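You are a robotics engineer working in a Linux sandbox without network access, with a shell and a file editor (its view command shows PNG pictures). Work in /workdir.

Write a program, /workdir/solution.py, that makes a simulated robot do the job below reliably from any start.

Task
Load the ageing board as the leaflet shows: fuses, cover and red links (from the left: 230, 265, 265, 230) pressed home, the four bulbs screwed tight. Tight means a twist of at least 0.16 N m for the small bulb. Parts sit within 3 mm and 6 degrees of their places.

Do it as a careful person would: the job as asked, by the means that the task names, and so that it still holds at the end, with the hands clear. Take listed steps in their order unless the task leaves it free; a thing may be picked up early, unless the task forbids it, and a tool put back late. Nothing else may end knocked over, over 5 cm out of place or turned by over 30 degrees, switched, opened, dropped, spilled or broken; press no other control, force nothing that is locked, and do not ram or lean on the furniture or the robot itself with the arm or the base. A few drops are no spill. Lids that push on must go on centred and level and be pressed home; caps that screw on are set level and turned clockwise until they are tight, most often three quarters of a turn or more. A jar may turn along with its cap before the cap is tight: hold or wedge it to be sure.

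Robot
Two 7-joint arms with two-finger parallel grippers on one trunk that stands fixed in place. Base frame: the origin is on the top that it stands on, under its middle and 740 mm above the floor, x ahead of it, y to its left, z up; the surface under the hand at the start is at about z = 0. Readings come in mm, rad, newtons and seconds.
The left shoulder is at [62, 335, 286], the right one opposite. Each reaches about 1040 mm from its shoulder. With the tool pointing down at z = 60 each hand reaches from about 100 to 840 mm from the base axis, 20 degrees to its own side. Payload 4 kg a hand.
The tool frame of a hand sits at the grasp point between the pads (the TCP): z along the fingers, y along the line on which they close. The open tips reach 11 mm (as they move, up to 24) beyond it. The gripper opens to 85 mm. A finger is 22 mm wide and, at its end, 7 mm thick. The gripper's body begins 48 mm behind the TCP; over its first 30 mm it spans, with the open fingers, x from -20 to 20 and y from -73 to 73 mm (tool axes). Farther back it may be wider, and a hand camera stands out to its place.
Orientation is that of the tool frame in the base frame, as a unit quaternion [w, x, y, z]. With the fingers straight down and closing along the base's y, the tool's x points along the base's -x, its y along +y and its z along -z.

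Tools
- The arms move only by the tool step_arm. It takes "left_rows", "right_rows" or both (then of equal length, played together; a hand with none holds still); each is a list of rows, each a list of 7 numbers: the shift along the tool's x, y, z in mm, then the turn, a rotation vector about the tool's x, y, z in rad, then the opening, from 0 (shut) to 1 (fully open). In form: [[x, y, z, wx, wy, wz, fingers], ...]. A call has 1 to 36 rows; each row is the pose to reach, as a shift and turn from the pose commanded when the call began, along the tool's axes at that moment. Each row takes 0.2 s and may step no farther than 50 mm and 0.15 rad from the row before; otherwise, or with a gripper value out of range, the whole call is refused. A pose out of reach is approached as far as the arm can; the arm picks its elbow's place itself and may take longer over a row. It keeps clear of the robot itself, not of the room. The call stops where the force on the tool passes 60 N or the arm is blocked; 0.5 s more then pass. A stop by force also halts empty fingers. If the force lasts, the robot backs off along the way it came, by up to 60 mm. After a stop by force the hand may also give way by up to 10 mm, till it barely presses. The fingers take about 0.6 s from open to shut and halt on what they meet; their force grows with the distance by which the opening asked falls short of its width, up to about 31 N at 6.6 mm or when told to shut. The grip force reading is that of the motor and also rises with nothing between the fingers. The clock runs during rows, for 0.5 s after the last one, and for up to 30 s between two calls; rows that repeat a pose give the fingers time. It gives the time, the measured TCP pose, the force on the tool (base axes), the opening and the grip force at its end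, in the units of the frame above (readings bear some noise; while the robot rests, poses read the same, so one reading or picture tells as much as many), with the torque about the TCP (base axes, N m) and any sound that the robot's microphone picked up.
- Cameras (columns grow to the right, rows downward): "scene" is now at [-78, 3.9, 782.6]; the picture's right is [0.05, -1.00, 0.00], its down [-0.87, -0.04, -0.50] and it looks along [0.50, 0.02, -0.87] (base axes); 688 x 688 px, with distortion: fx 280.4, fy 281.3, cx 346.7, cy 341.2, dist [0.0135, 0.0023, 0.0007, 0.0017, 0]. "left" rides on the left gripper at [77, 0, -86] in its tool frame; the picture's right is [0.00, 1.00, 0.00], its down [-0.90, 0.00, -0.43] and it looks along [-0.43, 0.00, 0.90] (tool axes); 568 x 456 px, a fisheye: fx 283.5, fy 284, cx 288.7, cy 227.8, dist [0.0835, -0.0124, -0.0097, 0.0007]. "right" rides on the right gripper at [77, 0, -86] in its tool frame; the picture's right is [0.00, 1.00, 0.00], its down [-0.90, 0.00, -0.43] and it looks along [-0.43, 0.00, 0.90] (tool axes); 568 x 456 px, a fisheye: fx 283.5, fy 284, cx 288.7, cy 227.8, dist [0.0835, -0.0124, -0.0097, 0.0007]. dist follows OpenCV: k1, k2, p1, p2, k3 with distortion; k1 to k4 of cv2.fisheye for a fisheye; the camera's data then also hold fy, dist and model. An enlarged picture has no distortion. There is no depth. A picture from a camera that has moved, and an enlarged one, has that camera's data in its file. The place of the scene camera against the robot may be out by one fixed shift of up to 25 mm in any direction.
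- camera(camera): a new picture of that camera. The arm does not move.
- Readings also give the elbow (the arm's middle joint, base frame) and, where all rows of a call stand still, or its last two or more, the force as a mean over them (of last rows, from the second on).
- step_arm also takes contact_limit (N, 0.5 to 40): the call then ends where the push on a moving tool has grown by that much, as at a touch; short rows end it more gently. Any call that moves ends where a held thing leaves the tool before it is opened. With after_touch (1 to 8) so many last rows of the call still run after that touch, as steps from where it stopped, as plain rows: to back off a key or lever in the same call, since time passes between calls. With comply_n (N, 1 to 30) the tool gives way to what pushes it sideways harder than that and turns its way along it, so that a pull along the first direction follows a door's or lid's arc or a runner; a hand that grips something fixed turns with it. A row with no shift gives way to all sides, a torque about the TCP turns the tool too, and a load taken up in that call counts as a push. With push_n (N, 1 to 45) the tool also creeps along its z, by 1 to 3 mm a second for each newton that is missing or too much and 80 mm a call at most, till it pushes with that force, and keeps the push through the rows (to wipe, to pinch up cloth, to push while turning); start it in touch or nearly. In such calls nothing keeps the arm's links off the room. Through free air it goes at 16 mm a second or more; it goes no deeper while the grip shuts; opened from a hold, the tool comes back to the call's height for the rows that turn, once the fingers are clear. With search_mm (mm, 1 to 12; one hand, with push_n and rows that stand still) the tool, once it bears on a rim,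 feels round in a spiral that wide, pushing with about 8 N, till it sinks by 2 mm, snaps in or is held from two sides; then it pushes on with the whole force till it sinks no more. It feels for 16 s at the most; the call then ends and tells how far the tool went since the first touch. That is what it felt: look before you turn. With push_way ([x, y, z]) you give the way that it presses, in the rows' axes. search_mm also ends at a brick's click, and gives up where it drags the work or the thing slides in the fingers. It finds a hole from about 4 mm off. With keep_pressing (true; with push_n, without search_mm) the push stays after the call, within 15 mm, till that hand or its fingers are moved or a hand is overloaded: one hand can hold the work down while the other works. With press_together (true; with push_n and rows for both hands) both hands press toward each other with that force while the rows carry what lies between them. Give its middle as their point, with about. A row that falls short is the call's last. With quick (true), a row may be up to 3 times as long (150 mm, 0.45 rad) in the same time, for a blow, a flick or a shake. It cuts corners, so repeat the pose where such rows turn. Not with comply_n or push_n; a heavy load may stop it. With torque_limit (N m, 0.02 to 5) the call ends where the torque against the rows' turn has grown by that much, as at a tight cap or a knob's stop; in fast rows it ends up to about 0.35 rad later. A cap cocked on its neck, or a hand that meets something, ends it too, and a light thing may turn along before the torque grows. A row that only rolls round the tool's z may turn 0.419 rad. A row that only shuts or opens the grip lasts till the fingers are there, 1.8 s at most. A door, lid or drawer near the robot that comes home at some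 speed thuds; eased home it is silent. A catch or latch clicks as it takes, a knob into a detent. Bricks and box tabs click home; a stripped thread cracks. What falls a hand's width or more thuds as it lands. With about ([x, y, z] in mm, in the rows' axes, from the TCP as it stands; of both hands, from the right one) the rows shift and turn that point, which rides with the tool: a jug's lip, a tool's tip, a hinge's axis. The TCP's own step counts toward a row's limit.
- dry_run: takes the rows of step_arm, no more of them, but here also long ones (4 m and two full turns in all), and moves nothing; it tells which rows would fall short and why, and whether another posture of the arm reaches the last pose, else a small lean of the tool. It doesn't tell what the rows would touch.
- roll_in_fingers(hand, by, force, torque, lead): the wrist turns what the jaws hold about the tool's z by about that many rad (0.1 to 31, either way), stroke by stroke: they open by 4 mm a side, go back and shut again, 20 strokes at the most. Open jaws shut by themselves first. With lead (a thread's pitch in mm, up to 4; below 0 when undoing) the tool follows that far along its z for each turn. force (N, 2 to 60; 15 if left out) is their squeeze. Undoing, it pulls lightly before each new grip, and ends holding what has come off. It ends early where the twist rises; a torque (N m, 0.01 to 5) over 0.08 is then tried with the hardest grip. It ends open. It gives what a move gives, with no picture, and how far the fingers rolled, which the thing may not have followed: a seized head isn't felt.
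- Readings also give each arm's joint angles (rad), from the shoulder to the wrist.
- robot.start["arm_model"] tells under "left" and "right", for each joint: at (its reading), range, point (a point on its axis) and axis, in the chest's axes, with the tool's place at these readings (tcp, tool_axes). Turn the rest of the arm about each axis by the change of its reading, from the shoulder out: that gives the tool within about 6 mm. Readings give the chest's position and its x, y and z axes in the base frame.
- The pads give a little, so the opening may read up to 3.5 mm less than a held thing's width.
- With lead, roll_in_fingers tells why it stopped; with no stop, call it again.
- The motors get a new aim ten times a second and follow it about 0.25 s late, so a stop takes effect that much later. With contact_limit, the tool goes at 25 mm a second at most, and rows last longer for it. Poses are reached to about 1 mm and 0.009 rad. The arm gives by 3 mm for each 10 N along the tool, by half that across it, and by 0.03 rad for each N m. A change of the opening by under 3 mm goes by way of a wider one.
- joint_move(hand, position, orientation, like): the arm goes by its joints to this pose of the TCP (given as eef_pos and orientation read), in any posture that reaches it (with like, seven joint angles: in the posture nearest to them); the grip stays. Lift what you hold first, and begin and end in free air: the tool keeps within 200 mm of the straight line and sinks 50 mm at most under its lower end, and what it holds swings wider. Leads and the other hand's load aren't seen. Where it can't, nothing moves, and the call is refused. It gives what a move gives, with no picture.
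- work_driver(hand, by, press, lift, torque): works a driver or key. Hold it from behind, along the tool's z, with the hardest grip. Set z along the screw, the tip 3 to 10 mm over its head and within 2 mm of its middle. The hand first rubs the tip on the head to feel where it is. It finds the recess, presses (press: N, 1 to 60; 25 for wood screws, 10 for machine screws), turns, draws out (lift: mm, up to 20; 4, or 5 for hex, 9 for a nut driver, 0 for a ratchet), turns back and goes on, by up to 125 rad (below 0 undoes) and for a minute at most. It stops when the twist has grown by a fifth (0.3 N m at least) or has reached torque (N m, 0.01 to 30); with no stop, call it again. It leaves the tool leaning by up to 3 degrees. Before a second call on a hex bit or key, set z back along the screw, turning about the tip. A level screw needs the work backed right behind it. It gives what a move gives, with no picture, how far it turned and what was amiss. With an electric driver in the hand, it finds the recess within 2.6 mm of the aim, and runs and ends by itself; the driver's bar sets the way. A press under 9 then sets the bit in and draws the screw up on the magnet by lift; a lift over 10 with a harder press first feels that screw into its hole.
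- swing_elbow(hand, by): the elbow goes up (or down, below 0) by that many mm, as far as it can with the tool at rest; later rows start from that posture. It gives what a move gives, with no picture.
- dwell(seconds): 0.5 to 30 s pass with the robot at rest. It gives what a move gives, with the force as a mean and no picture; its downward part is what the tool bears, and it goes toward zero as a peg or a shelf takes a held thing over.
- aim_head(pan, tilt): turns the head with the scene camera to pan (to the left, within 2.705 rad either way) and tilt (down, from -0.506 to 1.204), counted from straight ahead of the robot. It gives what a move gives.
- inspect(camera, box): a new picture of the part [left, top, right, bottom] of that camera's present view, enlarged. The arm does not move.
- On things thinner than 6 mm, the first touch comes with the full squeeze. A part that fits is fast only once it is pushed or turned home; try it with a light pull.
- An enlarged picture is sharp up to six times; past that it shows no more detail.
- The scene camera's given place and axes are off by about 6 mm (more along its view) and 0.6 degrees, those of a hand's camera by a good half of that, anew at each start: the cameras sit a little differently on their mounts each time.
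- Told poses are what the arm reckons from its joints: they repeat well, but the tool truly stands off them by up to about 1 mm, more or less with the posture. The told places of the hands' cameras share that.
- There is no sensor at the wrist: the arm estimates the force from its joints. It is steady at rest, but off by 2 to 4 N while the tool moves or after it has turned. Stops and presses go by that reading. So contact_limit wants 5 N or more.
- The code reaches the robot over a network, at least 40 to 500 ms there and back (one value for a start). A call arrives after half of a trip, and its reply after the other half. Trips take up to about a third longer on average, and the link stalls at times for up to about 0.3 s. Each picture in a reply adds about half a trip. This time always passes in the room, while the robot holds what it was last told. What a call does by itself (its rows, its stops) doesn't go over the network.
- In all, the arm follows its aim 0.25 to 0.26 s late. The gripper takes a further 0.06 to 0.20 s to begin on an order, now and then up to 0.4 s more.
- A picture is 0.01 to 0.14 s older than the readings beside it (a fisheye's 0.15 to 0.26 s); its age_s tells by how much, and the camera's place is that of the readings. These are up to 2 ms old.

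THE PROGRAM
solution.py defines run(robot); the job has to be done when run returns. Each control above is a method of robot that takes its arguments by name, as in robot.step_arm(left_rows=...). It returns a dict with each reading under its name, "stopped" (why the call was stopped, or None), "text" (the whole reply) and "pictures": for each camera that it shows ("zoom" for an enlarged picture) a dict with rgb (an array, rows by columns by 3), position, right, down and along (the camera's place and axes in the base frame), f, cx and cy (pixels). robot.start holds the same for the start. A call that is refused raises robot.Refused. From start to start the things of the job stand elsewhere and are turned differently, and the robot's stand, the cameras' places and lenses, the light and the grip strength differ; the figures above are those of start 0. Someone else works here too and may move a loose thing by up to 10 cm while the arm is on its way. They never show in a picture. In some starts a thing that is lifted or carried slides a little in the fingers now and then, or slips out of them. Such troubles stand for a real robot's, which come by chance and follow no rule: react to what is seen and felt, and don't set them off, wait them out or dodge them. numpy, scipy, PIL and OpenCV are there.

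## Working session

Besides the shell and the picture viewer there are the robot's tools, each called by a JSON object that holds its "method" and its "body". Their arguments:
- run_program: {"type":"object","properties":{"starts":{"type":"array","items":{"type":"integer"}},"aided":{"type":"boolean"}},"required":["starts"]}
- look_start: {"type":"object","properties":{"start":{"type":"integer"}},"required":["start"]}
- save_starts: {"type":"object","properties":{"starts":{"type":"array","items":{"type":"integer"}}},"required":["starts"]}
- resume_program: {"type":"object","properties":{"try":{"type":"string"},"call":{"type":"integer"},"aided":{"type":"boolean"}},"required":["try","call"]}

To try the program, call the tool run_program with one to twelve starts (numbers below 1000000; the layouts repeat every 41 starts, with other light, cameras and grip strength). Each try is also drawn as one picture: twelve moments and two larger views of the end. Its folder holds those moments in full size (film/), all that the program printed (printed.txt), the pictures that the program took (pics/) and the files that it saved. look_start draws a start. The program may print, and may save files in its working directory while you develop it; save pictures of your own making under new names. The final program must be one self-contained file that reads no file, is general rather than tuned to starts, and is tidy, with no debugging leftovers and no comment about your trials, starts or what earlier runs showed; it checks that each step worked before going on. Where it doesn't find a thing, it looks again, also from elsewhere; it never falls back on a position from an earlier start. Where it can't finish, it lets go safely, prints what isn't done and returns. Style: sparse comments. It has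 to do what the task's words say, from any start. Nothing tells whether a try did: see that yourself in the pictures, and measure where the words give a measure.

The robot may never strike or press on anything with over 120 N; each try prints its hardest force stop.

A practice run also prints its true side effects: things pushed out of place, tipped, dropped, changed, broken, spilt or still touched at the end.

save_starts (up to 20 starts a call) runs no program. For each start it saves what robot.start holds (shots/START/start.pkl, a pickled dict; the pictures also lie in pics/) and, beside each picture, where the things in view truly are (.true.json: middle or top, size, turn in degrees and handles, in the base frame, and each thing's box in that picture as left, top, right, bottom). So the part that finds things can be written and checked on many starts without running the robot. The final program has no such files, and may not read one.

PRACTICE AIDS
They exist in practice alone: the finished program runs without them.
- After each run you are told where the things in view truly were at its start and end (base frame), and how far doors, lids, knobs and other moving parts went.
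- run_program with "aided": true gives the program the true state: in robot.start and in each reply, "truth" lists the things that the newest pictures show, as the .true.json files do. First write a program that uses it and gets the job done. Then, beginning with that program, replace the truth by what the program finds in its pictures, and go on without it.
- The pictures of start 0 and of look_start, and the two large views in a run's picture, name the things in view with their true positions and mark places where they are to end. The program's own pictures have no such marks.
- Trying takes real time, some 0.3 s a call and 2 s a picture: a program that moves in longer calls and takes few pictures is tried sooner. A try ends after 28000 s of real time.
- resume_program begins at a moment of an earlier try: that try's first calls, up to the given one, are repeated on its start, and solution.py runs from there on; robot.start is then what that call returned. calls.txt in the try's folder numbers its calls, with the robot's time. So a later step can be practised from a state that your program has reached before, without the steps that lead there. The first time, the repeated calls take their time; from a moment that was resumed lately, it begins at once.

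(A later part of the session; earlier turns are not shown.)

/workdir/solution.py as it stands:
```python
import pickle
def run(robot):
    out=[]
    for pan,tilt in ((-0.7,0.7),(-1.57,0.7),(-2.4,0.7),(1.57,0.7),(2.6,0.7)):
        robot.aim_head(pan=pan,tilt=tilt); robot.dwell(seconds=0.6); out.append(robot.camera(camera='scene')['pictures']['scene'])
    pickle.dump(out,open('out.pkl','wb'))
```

```bash
cd /workdir && ls . src dev && cat build.py ed.py && wc -l src/*.py && cat src/a_core.py src/b_models.py src/c_view.py
```

```text
.:
build.py
dev
ed.py
mont.py
pics
rigs.json
runs
shots
show.py
sol.py
solution.py
src
start0
truth.py
v

dev:
geo0.py
lib0.py
log.py
m1.py
m2.py
m3.py
m4.py
m5.py
m6.py
m7.py
t1.py
t2.py
t3.py
t4.py
t5.py
t6.py
t7.py
t8.py
tour.py

src:
a_core.py
b_models.py
c_view.py
d_fit.py
e_parts.py
f_arm.py
g_bench.py
h_plan.py
i_job.py
import glob,sys
src=''.join(open(f).read() for f in sorted(glob.glob('/workdir/src/*.py'))).rstrip()+'\n'
open('/workdir/sol.py','w').write(src)
if len(sys.argv)>1:
    open('/workdir/solution.py','w').write(src+''.join('\n\n'+open(f'/workdir/dev/{a}.py').read() for a in sys.argv[1:] if a!='final'))
def sub(f,a,b,n=1):
    if '/' not in f:
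        import glob; f=glob.glob(f'/workdir/src/{f}_*.py')[0]
    s=open(f).read(); assert a in s,(f,a); assert n==0 or s.count(a)==1,('many',f,a); open(f,'w').write(s.replace(a,b))
def between(f,a,b,new):
    if '/' not in f:
        import glob; f=glob.glob(f'/workdir/src/{f}_*.py')[0]
    s=open(f).read(); i=s.index(a); j=s.index(b,i+1) if b else len(s); open(f,'w').write(s[:i]+new+s[j:])
  180 src/a_core.py
  121 src/b_models.py
   78 src/c_view.py
  205 src/d_fit.py
  226 src/e_parts.py
  254 src/f_arm.py
  188 src/g_bench.py
   94 src/h_plan.py
  250 src/i_job.py
 1596 total
"""Loads the ageing board: fuses, cover, links, bulbs.

Lengths are in mm and poses are 4 x 4 matrices in the base frame. Parts are found by fitting
their outlines in several pictures; grips and paths are chosen against a model of the bench.
"""
import collections
import functools
import itertools
import time

import cv2
import numpy as np
from scipy.spatial.transform import Rotation

X, Y, Z = np.eye(3)
DEG = np.pi / 180


class Setback(Exception):
    """A step did not work; the part is looked for and tried again."""


# ---------------------------------------------------------------- geometry

def norm(v):
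    return np.linalg.norm(v, axis=-1)


def unit(v):
    v = np.asarray(v, float)
    return v / np.maximum(norm(v), 1e-9)[..., None]


def dot(a, b):
    return (a * b).sum(-1)


def wrap(angle):
    return (angle + np.pi) % (2 * np.pi) - np.pi


def ramp(x, low, high):
    return np.clip((x - low) / (high - low), 0, 1)


def heading(angle):
    return np.stack([np.cos(angle), np.sin(angle), np.zeros_like(angle)], -1)


def frame(axes, origin=(0, 0, 0)):
    origin = np.asarray(origin, float)
    T = np.zeros(np.broadcast_shapes(axes.shape[:-2], origin.shape[:-1]) + (4, 4))
    T[..., :3, :3], T[..., :3, 3], T[..., 3, 3] = axes, origin, 1
    return T


def shift(by):
    return frame(np.eye(3), by)


def turn(axis, angle=1.0):
    v = np.asarray(axis, float) * np.asarray(angle, float)[..., None]
    return frame(Rotation.from_rotvec(v.reshape(-1, 3)).as_matrix().reshape(v.shape + (3,)))


def turn_of(T):
    return Rotation.from_matrix(T[..., :3, :3]).as_rotvec()


def swing(a, b):
    """The smallest turn that takes direction a to direction b."""
    return turn(unit(np.cross(a, b) + 1e-8 * X), np.arccos(np.clip(dot(a, b), -1, 1)))


def pos(T):
    return T[..., :3, 3]


def inv(T):
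    back = np.swapaxes(T[..., :3, :3], -1, -2)
    return frame(back, -(back @ T[..., :3, 3:])[..., 0])


def rotate(T, vectors):
    return vectors @ np.swapaxes(T[..., :3, :3], -1, -2)


def apply(T, points):
    points = np.asarray(points, float)
    return rotate(T, points) + (pos(T) if points.ndim == 1 else pos(T)[..., None, :])


def twist(v):
    return shift(v[:3]) @ turn(v[3:])


DOWN = turn(Y, np.pi)


# A solid is a row: its pose, three half sizes and a radius that rounds it about its z.

def solid(T, half, radius=0):
    return np.r_[T.ravel(), half, radius]


def box(x0, x1, y0, y1, z0, z1):
    low, high = np.array([x0, y0, z0]), np.array([x1, y1, z1])
    return solid(shift((low + high) / 2), abs(high - low) / 2)


def post(x, y, radius, z0, z1):
    return solid(shift([x, y, (z0 + z1) / 2]), [0, 0, abs(z1 - z0) / 2], radius)


def rod(a, b, radius):
    return solid(shift((a + b) / 2) @ swing(Z, unit(b - a)), [0, 0, norm(b - a) / 2 + radius], radius)


def placed(T, solids):
    solids = np.array(solids).reshape(-1, 20)
    solids[:, :16] = (T @ solids[:, :16].reshape(-1, 4, 4)).reshape(-1, 16)
    return solids


def distance(points, solids, far=60.0):
    """Signed distance from points to the nearest solid, cut off at far."""
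    flat = np.ascontiguousarray(np.reshape(points, (-1, 3)).T, np.float32)
    best = np.full(flat.shape[1], far, np.float32)
    if not best.size:
        return best.reshape(np.shape(points)[:-1])
    low, high = flat.min(1), flat.max(1)
    for row in solids:
        T, half, radius = row[:16].reshape(4, 4), row[16:19], row[19]
        span = abs(T[:3, :3]) @ (half + [radius, radius, 0]) + far
        if (pos(T) - span > high).any() or (pos(T) + span < low).any():
            continue
        near = np.flatnonzero((abs(flat - np.float32(pos(T))[:, None]) < np.float32(span)[:, None]).all(0))
        q = abs(T[:3, :3].T @ (flat[:, near] - T[:3, 3:])) - half[:, None]
        side = np.hypot(*np.maximum(q[:2], 0)) + np.minimum(q[:2].max(0), 0) - radius
        d = np.hypot(np.maximum(side, 0), np.maximum(q[2], 0)) + np.minimum(np.maximum(side, q[2]), 0)
        best[near] = np.minimum(best[near], d)
    return best.reshape(np.shape(points)[:-1])


def hidden(points, eye, solids, skip=2.5):
    """Which points have a solid between them and the eye."""
    ray = eye - points
    length = norm(ray)
    ray = ray / length[:, None]
    blocked = np.zeros(len(points), bool)
    for row in solids:
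        T, half, radius = row[:16].reshape(4, 4), row[16:19], row[19]
        start, way = (points - pos(T)) @ T[:3, :3], ray @ T[:3, :3] + 1e-9
        edge = np.sign(way) * (half + [radius, radius, 0])
        enter, leave = ((-edge - start) / way).max(1), ((edge - start) / way).min(1)
        if radius:
            a, b = dot(way[:, :2], way[:, :2]), dot(way[:, :2], start[:, :2])
            root = np.sqrt(np.maximum(b * b - a * (dot(start[:, :2], start[:, :2]) - radius ** 2), 0))
            enter, leave = np.maximum(enter, (-b - root) / a), np.minimum(leave, (-b + root) / a)
        blocked |= np.maximum(enter, skip) < np.minimum(leave, length - 30)
    return blocked


def skin(solids, step):
    """Points on the surface of solids, about step apart."""
    points = []
    for row in solids:
        T, half, radius = row[:16].reshape(4, 4), row[16:19], row[19]
        ticks = [np.linspace(-h, h, int(np.ceil(2 * h / step)) + 1) for h in half]
        if radius:
            ring = radius * heading(np.linspace(0, 2 * np.pi, max(12, int(6.3 * radius / step)), endpoint=False))
            own = (ring + ticks[2][:, None, None] * Z).reshape(-1, 3)
            own = np.vstack([own, half[2] * Z, -half[2] * Z])
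        else:
            own = np.stack(np.meshgrid(*ticks), -1).reshape(-1, 3)
            own = own[(abs(own) > half - 1e-6).any(1)]
        points.append(apply(T, own))
    return np.vstack(points)


# ---------------------------------------------------------------- shapes

# Colour weights that are higher inside an edge than outside it; PALE takes any contrast.
RED, YELLOW, LIGHT, PALE = np.array([[1, -.5, -.5], [.5, .5, -1], [.6, .2, .2], [0, 0, 0]])


def edge(points, along, out, tone, faces, radius=0):
    """Edge samples; they show where just one of the two faces looks at the camera."""
    columns = np.broadcast_arrays(points, along, out, tone, faces[0], faces[1], np.full(3, radius))
    return np.stack(columns, -2).reshape(-1, 7, 3).astype(float)


def line(a, b, count):
    a, b = np.array(a, float), np.array(b, float)
    return a + (np.arange(count)[:, None] + 0.5) / count * (b - a), unit(b - a)


def compass(count):
    return heading(np.arange(count) * 2 * np.pi / count)


def disc(x, y, z, radius, tone, count=16):
    out = compass(count)
    return edge([x, y, z] + radius * out, np.cross(Z, out), out, tone, (Z, 0 * Z))


def panel(corners, tone, step):
    corners = np.array(corners, float)
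    face = unit(np.cross(corners[1] - corners[0], corners[2] - corners[1]))
    sides = [line(a, b, int(norm(b - a) / step) + 2) for a, b in zip(corners, np.roll(corners, -1, 0))]
    return np.vstack([edge(p, t, np.cross(t, face), tone, (face, 0 * Z)) for p, t in sides])


def block_outline(middle, half, radius, tone, step):
    half, axes, edges = np.array(half) - radius, np.eye(3), []
    for k, s, t in itertools.product(range(3), (-1, 1), (-1, 1)):
        a, b = s * axes[k - 1], t * axes[k - 2]
        points, along = line((a + b - axes[k]) * half, (a + b + axes[k]) * half, int(2 * half[k] / step) + 1)
        edges.append(edge(points + middle, along, a + b, tone, (a, b), radius))
    return np.vstack(edges)


def lathe_outline(profile, tone, step, count=24):
    """Outline of a convex body turned about z, from (radius, z) pairs going upward."""
    out, profile = compass(count), np.array(profile, float)
    rings = [r * out + z * Z for r, z in profile]
    slopes = unit(np.diff(profile, axis=0))
    faces = [dz * out - dr * Z for dr, dz in slopes]
    edges = [edge(ring, np.cross(Z, out), a + b, tone, (a, b)) for ring, a, b in zip(rings[1:], faces, faces[1:])]
    for k, face in enumerate(faces):
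        if slopes[k, 1] > 0.3:
            sides = [rotate(turn(Z, s * np.pi / count), face) for s in (-1, 1)]
            n = int(norm(profile[k + 1] - profile[k]) / step) + 1
            points = rings[k] + ((np.arange(n) + 0.5) / n)[:, None, None] * (rings[k + 1] - rings[k])
            edges.append(edge(points, unit(rings[k + 1] - rings[k]), face, tone, sides))
    return np.vstack(edges)


def fuse_outline():
    out = compass(14)
    arcs = [edge(5 * out + 3 * s * Z, np.cross(Z, out), s * Z, RED, (out, 0 * Z)) for s in (-1, 1)]
    sides = [lathe_outline([(5.1, low), (5.1, high)], tone, 2.5)
             for low, high, tone in ((-18, -3.5, PALE), (-2.5, 2.5, RED), (3.5, 18, PALE))]
    return np.vstack(arcs + sides)


# The rig's frame: on the bench under the middle of the fuse strip, y along it toward channel 1.
CHANNELS = (120, 40, -40, -120)
VOLTS = (230, 265, 265, 230)
BAR_X, SOCKET_X = -58, 62
CUPS = [(-5 + a, 280 + b) for a in (-42, 42) for b in (-40, 40)]
BOARD, STRIP = box(-88, 98, -170, 170, 0, 31.7), box(-15, 15, -149, 149, 32, 36.6)
BAR, TRAY, PLATE = box(-66, -50, -147, 147, 32, 47), box(-90, 100, -348, -212, 0, 6), box(-68, 58, 219, 341, 0, 6)
BENCH = box(-360, 440, -2000, 490, -50, 0)
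RIG = [BENCH, BOARD, STRIP, BAR, TRAY, PLATE, box(-12, 12, -192, 192, 0, 2), box(98, 124, -129, -117, 0, 20),
       *[post(0, y, 4.5, 0, 4.5) for y in (-184, 184)],
       *[post(SOCKET_X, y, r, 30, z) for y in CHANNELS for r, z in ((20, 62), (23, 37))],
       *[box(x - 1.3, x + 1.3, y + d - 3.5, y + d + 3.5, 35, 51.6) for y in CHANNELS for d in (-14.5, 14.5) for x in (-7, 7)],
       *[box(-4, 4, y + d - 1, y + d + 1, 35, 47) for y in CHANNELS for d in (-21, 21)],
       *[box(x - 8, x + 8, -329, -231, 6, 21) for x in (-70, -20)],
       *[box(x + a, x + b, y - 3, y + 3, 6, z) for x in (33, 77) for y in (-330, -302, -258, -230)
         for a, b, z in ((-8.5, -5.7, 17.5), (-5.7, 5.7, 15), (5.7, 8.5, 17.5))],
       *[post(x, y, 19.5, 0, 31) for x, y in CUPS]]
SIDE_WALL = box(-1500, 600, -1500, -1345, 0, 1500)
SURROUNDS = [SIDE_WALL, box(440, 600, -2000, 2000, 0, 1500), box(160, 325, -1300, -420, 0, 100), post(300, -878, 135, 60, 400),
             solid(shift([375, -750, 265]) @ turn(Y, 18.4 * DEG), [22, 415, 165]), box(300, 420, -420, -365, 0, 130),
             box(-250, 440, 640, 2000, 0, 150)]
RIG_OUTLINE = np.vstack([
    *[disc(BAR_X, y + d, 47, 2.15, -LIGHT, 8) for y in CHANNELS for d in (-19, 0, 19)],
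    *[disc(x, y + d, 21, 2.3, -LIGHT, 8) for x in (-70, -20) for y in (-312, -248) for d in (-9.5, 9.5)],
    *[disc(SOCKET_X, y, 62.2, 15.6, YELLOW - LIGHT / 2, 20) for y in CHANNELS],
    *[block_outline(pos(s[:16].reshape(4, 4)), s[16:19], r, tone, 20)
      for s, r, tone in ((BOARD, 1.5, LIGHT), (STRIP, 0.5, -LIGHT), (BAR, 0, -LIGHT), (TRAY, 0.5, LIGHT))]])

LEAFLET = [solid(shift([-21, 0, 132]) @ turn(Y, 29.6 * DEG), [4, 213, 155]), box(-60, 98, -213, 213, 0, 60),
           box(0, 98, -213, 213, 0, 170)]
LEAFLET_OUTLINE = panel([(-96, 210, 1), (-96, -210, 1), (54, -210, 264), (54, 210, 264)], LIGHT, 45)

MAST = [post(0, 0, 58, 0, 110), box(-60, 88, -32, 32, 60, 140), rod(100 * Z, 760 * Z - 110 * X, 28)]


def tip_reach(gap):
    """How far the fingertips reach beyond the TCP at an opening."""
    return np.sqrt(57.5 ** 2 - (gap / 2 - 5.5) ** 2) - 33.4


def pads(gap):
    tip, y = tip_reach(gap), gap / 2
    return [box(-11, 11, s * y, s * (y + 7), tip - 38, tip) for s in (-1, 1)]


def knuckles(gap):
    tip, y = tip_reach(gap), gap / 2
    steps = ((8, 7, 13, 10, 38), (14, 4, 21, 34, 58))
    return [box(-x, x, s * (y + y0), s * (y + y1), tip - z1, tip - z0) for s in (-1, 1) for x, y0, y1, z0, z1 in steps]


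HAND = [box(-20, 20, -73, 73, -95, -40), post(0, 0, 45, -150, -62), box(-58, 97, -18, 18, -125, -68),
        box(30, 78, -48, 48, -200, -145), post(0, 0, 50, -360, -150)]


# ---------------------------------------------------------------- pictures

def told_pose(picture):
    u, _, v = np.linalg.svd(np.array([picture["right"], picture["down"], picture["along"]]).T)
    return frame(u @ v, picture["position"])


class View:
    """A picture with the pose of its camera and the solids of the robot that may hide things."""

    def __init__(self, picture, pose, screens, blue=1, tool=None):
        self.picture, self.pose, self.screens, self.blue, self.tool = picture, pose, screens, blue, tool
        self.focal = np.array([picture["f"], picture.get("fy", picture["f"])])
        self.middle = np.array([picture["cx"], picture["cy"]])
        self.size = np.array(picture["rgb"].shape[1::-1])
        self.rgb = cv2.GaussianBlur(picture["rgb"] * np.float32([1, 1, blue]), (0, 0), 0.8)
        self.tints = {}

    @property
    def eye(self):
        return pos(self.pose)

    def project(self, points):
        q = (points - self.eye) @ self.pose[:3, :3]
        xy = q[..., :2] / np.maximum(q[..., 2:], 1e-3)
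        model, k = self.picture.get("model"), self.picture.get("dist")
        if model == "fisheye":
            r = np.maximum(norm(xy), 1e-9)
            t = np.minimum(np.arctan(r), 1.35)
            xy = xy * (t * np.polyval([k[3], k[2], k[1], k[0], 1], t * t) / r)[..., None]
        elif model:
            rr = dot(xy, xy)[..., None]
            skew = np.array([k[3], k[2]])
            xy = xy * (np.polyval([k[4], k[1], k[0], 1], np.minimum(rr, 4)) + 2 * dot(xy, skew)[..., None]) + rr * skew
        return xy * self.focal + self.middle

    def ray(self, pixels):
        xy = ((np.reshape(pixels, (-1, 1, 2)) - self.middle) / self.focal).astype(float)
        model, k = self.picture.get("model"), np.array(self.picture.get("dist", 0), float)
        if model == "fisheye":
            xy = cv2.fisheye.undistortPoints(xy, np.eye(3), k)
        elif model:
            xy = cv2.undistortPoints(xy, np.eye(3), k)
        rays = unit(rotate(self.pose, np.c_[xy[:, 0], np.ones(len(xy))]))
        return rays.reshape(np.shape(pixels)[:-1] + (3,))

    def at_height(self, pixels, z):
        ray = self.ray(pixels)
        return self.eye + ray * ((z - self.eye[2]) / np.minimum(ray[..., 2], -1e-3))[..., None]

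    def frames(self, points):
        uv = self.project(points)
        inside = ((uv > 2) & (uv < self.size - 3)).all(-1)
        return inside & (dot(unit(points - self.eye), self.pose[:3, 2]) > 0.53)

    def sees(self, points, solids):
        seen = self.frames(points)
        seen[seen] = ~hidden(points[seen], self.eye, [*solids, *self.screens])
        return seen

    def grain(self, point):
        """Size of a pixel at a point, in mm."""
        across = unit(np.cross(point - self.eye, self.pose[:3, 1]))
        return 1 / max(norm(self.project(point + across) - self.project(point)), 1e-3)

    def tinted(self, test):
        if test not in self.tints:
            self.tints[test] = np.float32(test(self.rgb))
        return self.tints[test]

    def colours(self, points, layer=None):
        layer = self.rgb if layer is None else layer
        uv = np.clip(self.project(points), -9, 9999).astype(np.float32).reshape(-1, 2)
        padded = np.resize(uv, (len(uv) // 512 + 1, 512, 2))
        found = cv2.remap(layer, padded, None, cv2.INTER_LINEAR, borderMode=cv2.BORDER_REPLICATE)
        return found.reshape(-1, *layer.shape[2:])[:len(uv)].reshape(np.shape(points)[:-1] + layer.shape[2:])
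```

```bash
cd /workdir && cat src/d_fit.py
```

```text
def redness(c):
    other = np.maximum(c[..., 1], c[..., 2])
    return ramp((c[..., 0] - other) / (c[..., 0] + other + 10), 0.08, 0.22) * (1 - yellowness(c))


def yellowness(c):
    return ramp((c[..., 1] - c[..., 2]) / (c[..., 0] + 20), 0.15, 0.3) * (c[..., 0] > c[..., 1])


def paleness(c):
    return ramp(c.min(-1) / (c.max(-1) + 1), 0.66, 0.78) * ramp(c.min(-1), 35, 60)


def warmth(c):
    return (c[..., 0] - c[..., 2]) / (c.mean(-1) + 10)


def creaminess(picture):
    soft = cv2.GaussianBlur(picture, (0, 0), 1.2)
    cream = ramp(abs(warmth(soft) - 0.095), 0.07, 0.045)
    return paleness(soft) * np.maximum(cream, ramp(soft[..., 0], 245, 252))


def white_balance(views, rig):
    """The gain of blue with which the board and the tray show their own greys."""
    greys = [([[-30, y, 32] for y in range(-150, 151, 10)], -0.06), ([[5, y, 6] for y in range(-335, -220, 8)], -0.01)]
    casts = []
    for view, (points, grey) in itertools.product(views, greys):
        points = apply(rig, points)
        colours = view.colours(points[view.sees(points, placed(rig, RIG))]) / [1, 1, view.blue]
        casts.extend(warmth(colours[colours.max(1) < 245]) - grey)
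    return np.exp(1.07 * np.median([0, *casts]))


def rise(inner, outer, tone):
    return np.where(tone.any(-1) & (tone != RED).any(-1), dot(inner - outer, tone), norm(inner - outer))


def contrast(inner, outer, tone):
    """How clearly two colours make an edge of a tone, from 0 to 1."""
    clear = np.sqrt(ramp(rise(inner, outer, tone) / (inner.mean(-1) + outer.mean(-1) + 30), 0.02, 0.25))
    return np.where((tone == RED).all(-1), clear * ramp(redness(inner) - redness(outer), 0, 0.7), clear)


def outline(edges, poses, eye):
    """The edge samples that show from an eye: pose index, point, tangent, outward normal and tone."""
    sight = unit(apply(inv(poses), eye)[:, None] - edges[:, 0])
    painted = 0.25 * ~edges[:, 5].any(1)
    index, sample = np.nonzero((dot(sight, edges[:, 4]) > painted) != (dot(sight, edges[:, 5]) > 0))
    point, along, out, tone, _, _, radius = edges[sample].transpose(1, 0, 2)
    normal = unit(np.cross(along, sight[index, sample]))
    normal *= np.sign(dot(normal, out))[:, None]
    turned = np.stack([point + radius * normal, along, normal], 1) @ poses[index, :3, :3].transpose(0, 2, 1)
    return index, turned[:, 0] + pos(poses)[index], turned[:, 1], turned[:, 2], tone


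def likeness(edges, poses, views, width):
    """For each pose, how well the pictures show that outline, from 0 to 1."""
    total = np.zeros(len(poses))
    for view, first in itertools.product(views, range(0, len(poses), 1000)):
        some = poses[first:first + 1000]
        index, point, _, normal, tone = outline(edges, some, view.eye)
        normal *= max(width, 2 * view.grain(pos(some[0])))
        inner, outer = view.colours(point - normal), view.colours(point + normal)
        kind = np.select([(tone == t).all(1) for t in (YELLOW, PALE)], [yellowness(inner), paleness(inner)], 1)
        score = kind * contrast(inner, outer, tone)
        total[first:first + 1000] += np.bincount(index, score, len(some)) / (np.bincount(index, None, len(some)) + 1e-9)
    return total / max(len(views), 1)


def match(edges, pose, view, reach, solids):
    """Finds edges near an outline. Gives model points, the planes through the camera on which they
    were seen, and a weight that is 0 where no edge was found."""
    _, point, along, normal, tone = outline(edges, pose[None], view.eye)
    seen = view.sees(point + normal, solids)
    if not seen.any():
        return np.zeros((0, 3)), np.zeros((0, 3)), np.zeros(0)
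    point, along, normal, tone = point[seen], along[seen], normal[seen], tone[seen]
    grain = view.grain(point.mean(0))
    reach = max(reach, 2.5 * grain)
    offsets, step = np.linspace(-reach, reach, 25, retstep=True)
    spots, pixel = point[:, None] + offsets[:, None] * normal[:, None], max(step, 0.8 * grain) * normal[:, None]
    slope = rise(view.colours(spots - pixel), view.colours(spots + pixel), tone[:, None])
    inner, outer = view.colours(spots - 2 * pixel), view.colours(spots + 3 * pixel)
    sharp = slope > 0.3 * rise(inner, outer, tone[:, None])
    peak = (slope[:, 1:-1] >= slope[:, :-2]) & (slope[:, 1:-1] > slope[:, 2:])
    merit = peak * (sharp * contrast(inner, outer, tone[:, None]))[:, 1:-1]
    k, rows = (merit * (1 - 0.5 * (offsets[1:-1] / reach) ** 2)).argmax(1), np.arange(len(point))
    a, b, c = (slope[rows, k + d] for d in range(3))
    offset = offsets[k + 1] + step * np.clip((a - c) / np.minimum(2 * (a - 2 * b + c), -1e-9), -0.5, 0.5)
    plane = unit(np.cross(along, point + offset[:, None] * normal - view.eye))
    return apply(inv(pose), point), plane @ view.pose[:3, :3], np.minimum(2 * merit[rows, k], 1)


def misfit(matches, poses):
    """How far matched points lie off their planes, for poses in each camera's frame."""
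    return np.concatenate([dot(apply(pose, points), planes) for (points, planes, _), pose in zip(matches, poses)])


def adjust(errors, weight, noise, spread, start):
    """Robust least squares; spread is each unknown's expected size, 0 where it is fixed."""
    spread = np.array(spread, float)
    free = np.flatnonzero(spread)
    now, steps = errors(start), np.diag(spread)[free]
    slopes = np.stack([(errors(start + 1e-4 * s) - now) * 1e4 for s in steps], 1)
    change = np.zeros(len(free))
    for slack in (8, 5, 3, 2, 1.5, 1, 1):
        w = weight / noise ** 2 / (1 + ((now + slopes @ change) / (slack * noise)) ** 2) ** 1.5
        change = np.linalg.solve(slopes.T * w @ slopes + np.eye(len(free)), -slopes.T @ (w * now) - start[free] / spread[free])
    return start + change @ steps


def fit(edges, guess, views, reaches, spread, solids, axes=None):
    """Moves a pose till its outline lies on the pictures' edges, free along and about the given axes as far
    as spread says; of several cameras each may be a little off. Gives the pose and, per view, the share
    of the outline that agrees."""
    def moved(v):
        return pivot @ twist(v[:6]) @ inv(pivot) @ guess

    def as_seen(v):
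        return shift((rays @ v[6:].reshape(-1, 3, 1))[..., 0]) @ moved(v)

    def errors(v):
        return misfit(matches, inv(np.array([view.pose for view in views])) @ as_seen(v))

    pivot = frame(np.eye(3) if axes is None else axes[:3, :3], pos(guess))
    rays = np.array([swing(Z, unit(view.eye - pos(guess)))[:3, :3] for view in views])
    spread = np.r_[spread, np.tile([0.7, 0.7, 3], len(views)) * (len(views) > 1)]
    change = np.zeros(len(spread))
    for reach in reaches:
        matches = [match(edges, pose, view, reach, solids) for view, pose in zip(views, as_seen(change))]
        grains = [view.grain(apply(guess, m[0].mean(0))) if len(m[0]) else 1 for view, m in zip(views, matches)]
        counts = [len(m[0]) for m in matches]
        noise, weight = np.repeat(0.15 + 0.5 * np.array(grains), counts), np.concatenate([m[2] for m in matches])
        change = adjust(errors, weight, noise, spread, change)
    agree = (abs(errors(change)) < 2 * noise) * (weight > 0)
    return moved(change), np.array([a.mean() if len(a) > 7 else np.nan for a in np.split(agree, np.cumsum(counts)[:-1])])


def rig_guesses(view, screens, step=6, cells=145):
    """Poses at which a plan of the rig correlates with the picture, the likeliest first."""
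    around, ticks = view.at_height(view.middle, 0), step * np.arange(-cells, cells + 1)
    ground = around + np.stack(np.meshgrid(ticks, ticks, 38, indexing="ij"), -1).reshape(-1, 3)
    red, green, _ = view.colours(ground).T
    plan = np.float32([ramp(red, 0, np.percentile(red, 90)), 0.5 * ramp((green - red) / (green + red + 10), 0.1, 0.2)]).T
    plan[~view.sees(ground, screens)] = 0.4, 0.15
    plan = cv2.GaussianBlur(plan.reshape(len(ticks), -1, 2), (0, 0), 1)
    points = np.mgrid[-130:141:step, -385:221:step, 38:39][..., 0].transpose(1, 2, 0)
    rims, bores = ([post(SOCKET_X, y, radius, 0, 61) for y in CHANNELS] for radius in (21, 13))
    layers = [([TRAY], 5, 0.7), ([BOARD], 1, 0.5), ([BOARD], 29, 0.6), ([STRIP, BAR], 34, 0.2), ([BAR], 45, 0.2),
              (rims, 38, 1), (rims, 60, 1), (bores, 60, 0.4)]
    guesses = []
    for yaw in range(-180, 180, 4):
        pose, pattern = shift(around) @ turn(Z, yaw * DEG), np.full((*points.shape[:2], 2), (0.25, 0.5), np.float32)
        eye = apply(inv(pose), view.eye)
        for solids, z, shade in layers:
            pattern[distance(points + (z - 38) * eye / eye[2], solids, 1) < 0] = shade, 0
        turned = cv2.warpAffine(plan, cv2.getRotationMatrix2D((cells, cells), -yaw, 1), plan.shape[:2])
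        scores = cv2.matchTemplate(turned, cv2.GaussianBlur(pattern, (0, 0), 1), cv2.TM_CCOEFF_NORMED)
        for _ in range(3):
            _, score, _, (j, i) = cv2.minMaxLoc(scores)
            cv2.circle(scores, (j, i), 10, -1, -1)
            offset = [ticks[i], ticks[j], 38] - points[0, 0]
            guesses.append((score + 0.1 * np.cos(yaw * DEG) - norm(offset) / 5000, pose @ shift(offset)))
    poses = [pose for _, pose in sorted(guesses, key=lambda guess: -guess[0])]
    return [pose for k, pose in enumerate(poses[:60]) if all(norm(pos(pose) - pos(other)) > 25 for other in poses[:k])]


def find_leaflet(view, rig, solids):
    x, y, yaw = np.mgrid[150:420:12, -400:400:16, -30:31:4].reshape(3, -1)
    poses = rig @ shift(np.c_[x, y, 0 * x]) @ turn(Z, yaw * DEG)
    guess = poses[likeness(LEAFLET_OUTLINE, poses, [view], 10).argmax()]
    return fit(LEAFLET_OUTLINE, guess, [view], (16, 10, 6), (20, 20, 0, 0, 0, 0.1), solids)


def level(T):
    return shift(pos(T) * [1, 1, 0]) @ turn(Z, np.arctan2(T[1, 0], T[0, 0]))


def sight_rig(view, guess, screens):
    """The rig's pose as one picture shows it, and the share of its outline that agrees."""
    pivot = level(frame(guess[:3, :3], view.at_height(view.size / 2, 40)))
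    for span, step, lift, yaw in ((42, 6, 12, 0.03), (6, 2, 5, 0.015), (2, 1, 2, 0.006)):
        x, y, z, a = np.mgrid[-span:span + 1:step, -span:span + 1:step, -2:3, -1:2].reshape(4, -1)
        toward = unit(view.eye - pos(pivot))
        poses = shift(np.c_[x, y, 0 * x] + np.outer(z * lift, toward)) @ pivot @ turn(Z, a * yaw) @ inv(pivot) @ guess
        guess = poses[likeness(RIG_OUTLINE[::3], poses, [view], 0.6 * step).argmax()]
    solids = [*screens, *placed(guess, RIG)]
    rig, agree = fit(RIG_OUTLINE, guess, [view], (4, 3, 2, 1.5), (10, 10, 10, 0.015, 0.015, 0.05), solids)
    return rig, np.nan_to_num(agree[0])


def align(arm, views, rigs):
    """The level pose of the rig and the camera's mounting error that explain all views."""
    matches = [match(RIG_OUTLINE, rig, view, 1.5, placed(rig, RIG)) for view, rig in zip(views, rigs)]
    weight, change = np.concatenate([m[2] for m in matches]), np.zeros(12)

    def errors(v):
        return misfit(matches, [inv(arm.camera(view.tool, v[6:])) @ level(rigs[0]) @ twist(v[:6]) for view in views])

    for noise in (3, 0.6, 0.3):
        change = adjust(errors, weight, noise, [20, 20, 0, 0, 0, 0.1, 4, 4, 4, 0.01, 0.01, 0.01], change)
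    return level(rigs[0]) @ twist(change[:6]), change[6:]
```

```bash
cd /workdir && cat src/e_parts.py
```

```text
# ---------------------------------------------------------------- parts

def turns(axis, degrees):
    return turn(axis, np.array(degrees) * DEG)


def pairs(A, B):
    return (A[:, None] @ B).reshape(-1, 4, 4)


def both_ways(*values):
    return sorted({sign * value for value in values for sign in (-1, 1)})


# A face is where pads can bear: a frame with y along the closing line, the width, and half sizes along x and z.
Face = collections.namedtuple("Face", "pose width half")
# A grip's tool is the tool's pose in the frame of the held part; its aim is that pose before the fingers shut.
GRIP = np.dtype([("tool", float, (4, 4)), ("aim", float, (4, 4)), ("width", float), ("cost", float)])


def grips_at(face, tools, cost):
    """Grips from tool poses in a face's frame. They cost more the less of it the pads cover."""
    spread = np.mgrid[-1:1:13j, 0:1, -1:1:7j].reshape(3, -1).T * [face.half[0], 0, face.half[1]]
    x, _, z = apply(inv(tools), spread).T
    covered = (ramp(11 - abs(x), 0, 2) * ramp(tip_reach(face.width) - z, 1, 4)).mean(0)
    covered /= covered.max()
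    found = np.recarray(len(tools), GRIP)
    found.tool = found.aim = face.pose @ tools
    found.width, found.cost = face.width, cost + abs(x.mean(0)) / 12 + 4 * (1 - covered) ** 3 + barred(covered < 0.13)
    return found


def neat_grips(face, pitches, offsets, depths, cost=0):
    """Grips with the face's middle offset from the middle of the pads and at a depth from their tips."""
    way, pitch, offset, depth = np.array([*itertools.product((0, 180), both_ways(*pitches), both_ways(*offsets), depths)]).T
    return grips_at(face, turns(Z, way) @ DOWN @ turns(Y, pitch) @ shift(np.c_[offset, 0 * way, depth - tip_reach(face.width)]), cost)


def rough_grips(face, twins, pose, random, count=40000):
    """Grips of all sorts for a part at a pose, also such as push and turn it as they shut."""
    lean, spin = random.uniform(-1, 1, (2, count))
    own = inv(face.pose) @ twins[random.integers(len(twins), size=count)] @ face.pose @ turns(Z, 180 * (spin > 0)) @ DOWN
    up = (pose @ face.pose @ own)[:, 2]
    tools = (own @ shift(random.uniform(-1, 1, (count, 3)) * [face.half[0], 0, face.half[1]])
             @ turn(Y, np.arctan2(-up[:, 0], -up[:, 2]) + 1.25 * lean * abs(lean))
             @ shift(random.uniform([-9, 0, 2], [9, 0, 5], (count, 3)) - tip_reach(face.width) * Z))
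    side, skew, tilt = random.normal(size=(3, count))
    found = grips_at(face, tools, 1 + 0.3 * (side ** 2 + skew ** 2 + tilt ** 2))
    tips = shift(tip_reach(face.width) * Z)
    found.aim = found.tool @ tips @ shift(np.outer(2.5 * side, Y)) @ turns(Z, 12 * skew) @ turns(X, 4 * tilt) @ inv(tips)
    return found


def joined(*sets):
    return np.concatenate(sets).view(np.recarray)


# A part's frame is at the middle of its coloured piece, with the rig's axes once the part is seated.
# rests: how it may lie on the bench; twins: turns that leave it the same; entry and lodge: heights over
# its seat at which it meets the board and at which it is let go.

class Fuse:
    name, colour, girth, entry, lodge = "fuse", staticmethod(redness), (1.5, 4.6), 11, 6
    outline = np.concatenate([rotate(turn(X, 90 * DEG), fuse_outline()[:, :3]), fuse_outline()[:, 3:4],
                              rotate(turn(X, 90 * DEG), fuse_outline()[:, 4:])], 1)
    solids = [solid(turn(X, 90 * DEG), [0, 0, 19], 5.15)]
    core = skin([box(-1.5, 1.5, -0.3, 0.3, 3.6, 4.4)], 1)
    rests = shift(5.2 * Z) @ turns(X, [0])
    twins = turns(Y, both_ways(0, 7, 15, 25, 35, 45))
    faces = Face(turns(Z, 0), 38, (3.5, 3.5)), Face(turns(Z, 90), 10.3, (19, 0))
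    grips = joined(neat_grips(faces[0], [0], (0, 3, 6, 9), (3.9, 3, 2, 1)),
                   neat_grips(faces[1], (0, 10, 20, 30, 40, 55), (0, 4, 7), (4.2, 3.3, 2.4), 0.5))
    seats = [[0, y, 46] for y in CHANNELS]


class Cover:
    name, colour, girth, entry, lodge = "cover", staticmethod(yellowness), (3.6, 11), 21, 0
    outline = block_outline([0, 0, 0], [5, 22, 7], 2.3, YELLOW, 3)
    solids = [box(-5, 5, -22, 22, -7, 7), box(-19, 19, -153, 153, -33, -7)]
    core = skin([box(-2, 2, -18, 18, -3, 4)], 4)
    rests = np.array([shift(33 * Z), shift(19 * Z) @ turn(Y, 90 * DEG)])
    twins = turns(Z, [0])
    faces = Face(turns(Z, 90), 10, (20, 5)), Face(turns(Z, 0), 44, (3, 5))
    grips = joined(neat_grips(faces[0], (0, 10, 20, 30, 40), (0, 4, 7), (5, 3.5, 2)),
                   neat_grips(faces[1], (0, 15, 30, 45, 60), (0, 4, 7), (5, 3.5, 2), 1))
    seats = [[0, 0, 65]]


class Link:
    name, colour, girth, entry, lodge = "link", staticmethod(redness), (4.2, 17), 14, 0
    outline = block_outline([0, 0, 0], [6.5, 15, 12], 1.8, RED, 3)
    solids = [box(-6.5, 6.5, -15, 15, -12, 12), post(0, -9.5, 2, -26, -12), post(0, 9.5, 2, -26, -12)]
    core = skin([box(-4, 4, -12, 12, -9, 9)], 4)
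    rests = np.array([shift(26 * Z), shift(6.5 * Z) @ turn(Y, 90 * DEG), shift(15 * Z) @ turn(X, 90 * DEG)])
    twins = turns(Z, [0])
    faces = Face(turns(Z, 90), 13, (13, 10)), Face(turns(Z, 0), 30, (5, 10))
    grips = joined(neat_grips(faces[0], (0, 10, 20, 30, 45, 60), (0, 6, 12), (7, 3, 0, -4)),
                   neat_grips(faces[1], (0, 15, 30, 45, 60), (0, 4, 7), (7, 4, 2, 0, -4), 0.5))
    seats = [[BAR_X, y + {230: 9.5, 265: -9.5}[volts], 59] for y, volts in zip(CHANNELS, VOLTS)]


class Bulb:
    name, colour, girth, entry, lodge = "bulb", staticmethod(creaminess), (9, 30), 25, 8.5
    outline = np.vstack([lathe_outline([(15, -35), (22.5, -14), (22.5, 14), (21.3, 18.5), (18, 22), (12, 23.8), (0, 24)], PALE, 5),
                         lathe_outline([(13, -52), (13, -37)], PALE, 5)])
    solids = [post(0, 0, 22.5, -15, 20), post(0, 0, 19, -26, 24), post(0, 0, 13.3, -55, -26), post(0, 0, 6, -61, -55)]
    core = skin([post(0, 0, 17, 8, 16), post(0, 0, 9, 8, 19)], 4)
    rests = np.array([shift(61 * Z), shift(22.5 * Z) @ turns(Y, -90), shift(50 * Z) @ turns(Y, -40)])
    twins = turns(Z, range(0, 180, 15))
    faces = Face(turns(Z, 0), 45, (0, 14)), Face(shift(-44 * Z), 26.4, (0, 8))
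    grips = joined(neat_grips(faces[0], [0], [0], (13, 6)), neat_grips(faces[0], (15, 30, 45, 60), (0, 7), (13, 7, 2), 0.5))
    seats = [[SOCKET_X, y, 99.5] for y in CHANNELS]


KINDS = Fuse, Cover, Link, Bulb
COVER_BODY = block_outline([0, 0, -20], [19, 153, 13], 0, PALE, 12)


class Part:
    def __init__(self, kind, pose, agree=1.0, sure=False):
        self.kind, self.pose, self.agree, self.sure = kind, pose, agree, sure

    @property
    def solids(self):
        return placed(self.pose, self.kind.solids)


def spots(kind, view):
    """Middles of patches that have a kind's colour and about its width."""
    depth = cv2.distanceTransform(np.uint8(view.tinted(kind.colour) > 0.5), cv2.DIST_L2, 5)
    for _ in range(120):
        _, radius, _, peak = cv2.minMaxLoc(depth)
        if radius < 1.3:
            break
        ridge = np.argwhere(cv2.floodFill(np.uint8(depth > 0.7 * radius), None, peak, 2, flags=8)[1] == 2)[:, ::-1]
        for pixel in [peak, *ridge[::len(ridge) // 20 + 1].tolist()]:
            cv2.circle(depth, pixel, int(1.2 * radius + 1), 0, -1)
        if kind.girth[0] < radius * view.grain(view.at_height(ridge.mean(0), pos(kind.rests)[:, 2].mean())) < kind.girth[1]:
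            yield ridge.mean(0)


def search(kind, views, view, pixel, solids):
    """Poses near a pixel's ray that look like the kind: one bred from each of its ways of resting."""
    random, trust, size = np.random.default_rng(0), 1 if len(views) > 1 else 0.3, np.mean(kind.girth)
    for rest, free in [(kind.rests[0], 0), *[(rest, trust) for rest in kind.rests]]:
        floors = np.array([0, 6, 12, 20, 32, 38, 46])
        floors = floors[distance(view.at_height(pixel, floors + rest[2, 3]), solids) > kind.girth[0]]
        poses = pairs(shift(np.outer([*floors[:2 * len(views)], 0], Z)), turns(Z, range(0, 360, 10))) @ rest
        middles = apply(poses, kind.core.mean(0))
        poses = shift(view.at_height(pixel, middles[:, 2]) - middles) @ poses
        for scale in (1, 1, 0.7, 0.5, 0.3, 0.15):
            scores = likeness(kind.outline, poses, views, 0.6 + 0.15 * size * scale)
            if scores.max() < 0.6 - 0.35 * scale:
                break
            poses = np.resize(poses[np.argsort(-scores)[:int(20 * scale)]], (300, 4, 4))
            change = random.normal(size=(300, 6)) * [1, 1, trust, free, free, 1] * scale * np.linspace(0, 1, 300)[:, None]
            poses = frame((turn(0.3 * change[:, 3:]) @ poses)[:, :3, :3], pos(poses) + (1 + 0.25 * size) * change[:, :3])
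        else:
            yield poses[0]


def measure(kind, guess, views, solids):
    """Fits a part to its views: upright where it nearly is, and resting on what is under it."""
    trust = 1 if len(views) > 1 else 0.3
    pose, agree = fit(kind.outline, guess, views, (3, 2, 1.2), [3, 3, 3 * trust, 0.1 * trust, 0.1 * trust, 0.1], solids)
    if kind in (Link, Cover):
        pose = max((pose, pose @ turn(Y, np.pi)), key=lambda way: underside(kind, way, views, solids))
    if kind is Fuse:
        pose = pose @ turn(Y, np.arctan2(pose[2, 0], pose[2, 2]))
    if kind is Bulb:
        pose = pose @ turn(Z, np.arctan2(pose[2, 1], pose[2, 0]))
    if pose[2, 2] > np.cos(25 * DEG):
        upright = fit(kind.outline, frame(level(pose)[:3, :3], pos(pose)), views, (3, 2, 1.2), [3, 3, 3 * trust, 0, 0, 0.1], solids)
        if not np.nansum(upright[1] - agree) < -0.06 or pose[2, 2] > np.cos(2.5 * DEG):
            pose, agree = upright
    points = skin(placed(pose, kind.solids), 4)
    gaps = distance(points, solids)
    under = gaps[distance(points + 0.1 * Z, solids) > gaps + 0.08].min(initial=9)
    if abs(under) < 3.5:
        sight = sum(unit(view.eye - pos(pose)) for view in views)
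        pose, points = shift(-under * sight / sight[2]) @ pose, points - under * Z
    sunk = -distance(skin(placed(pose, kind.solids[0]), 4), solids).min()
    fault = max(trust * distance(points, solids).min(), -trust * points[:, 2].min(), np.sqrt(trust) * sunk)
    agree = agree * ramp(np.array([filling(kind, pose, view, solids) for view in views]), 0.45, 0.85)
    shown = agree[np.isfinite(agree)]
    return Part(kind, pose, shown.sum() / max(len(shown), 1) - 0.4 * ramp(fault, 2, 7), len(shown) > 1)


def filling(kind, pose, view, solids):
    """The share of a part's middle that has its colour; not a number where most of it is hidden."""
    core = apply(pose, kind.core)
    seen = view.sees(core, solids)
    return view.colours(core[seen], view.tinted(kind.colour)).mean() if seen.mean() > 0.4 else np.nan


def underside(kind, pose, views, solids):
    """Evidence that a link's pins or the cover's body are where a pose puts them."""
    if kind is Link:
        pins = apply(pose, [[0, y, z] for y in (-9.5, 9.5) for z in range(-24, -13)])
        shown = np.mean([yellowness(view.colours(pins)) for view in views])
    else:
        shown = np.nanmean([0, *fit(COVER_BODY, pose, views, (3, 1.5), [1, 1, 1, 0.03, 0.03, 0.03], solids)[1]])
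    return shown + 0.6 * pose[2, 2] ** 3 + 0.3 * min(distance(skin(placed(pose, kind.solids[1:]), 6), solids).min() + 2, 0)


def detect(views, solids, wanted):
    """The parts that views of one place show, where wanted says so."""
    parts = []
    for kind, view in itertools.product((Link, Fuse, Cover, Bulb), views):
        for pixel in spots(kind, view):
            point = view.at_height(pixel, pos(kind.rests)[:, 2].mean())
            taken = [s for part in parts for s in part.solids]
            if (not wanted(kind, view, point) or not view.sees(view.at_height(pixel[None], 65), solids)[0]
                    or hidden(view.at_height(pixel[None], 0), view.eye, [part.solids[0] for part in parts])[0]):
                continue
            best = None
            for guess in search(kind, views, view, pixel, solids):
                part = measure(kind, guess, views, solids + taken)
                if part.agree > (best.agree + 0.04 if best else 0.6):
                    best = part
                    if part.agree > 0.94:
                        break
            parts += [best] if best else []
    return parts
```

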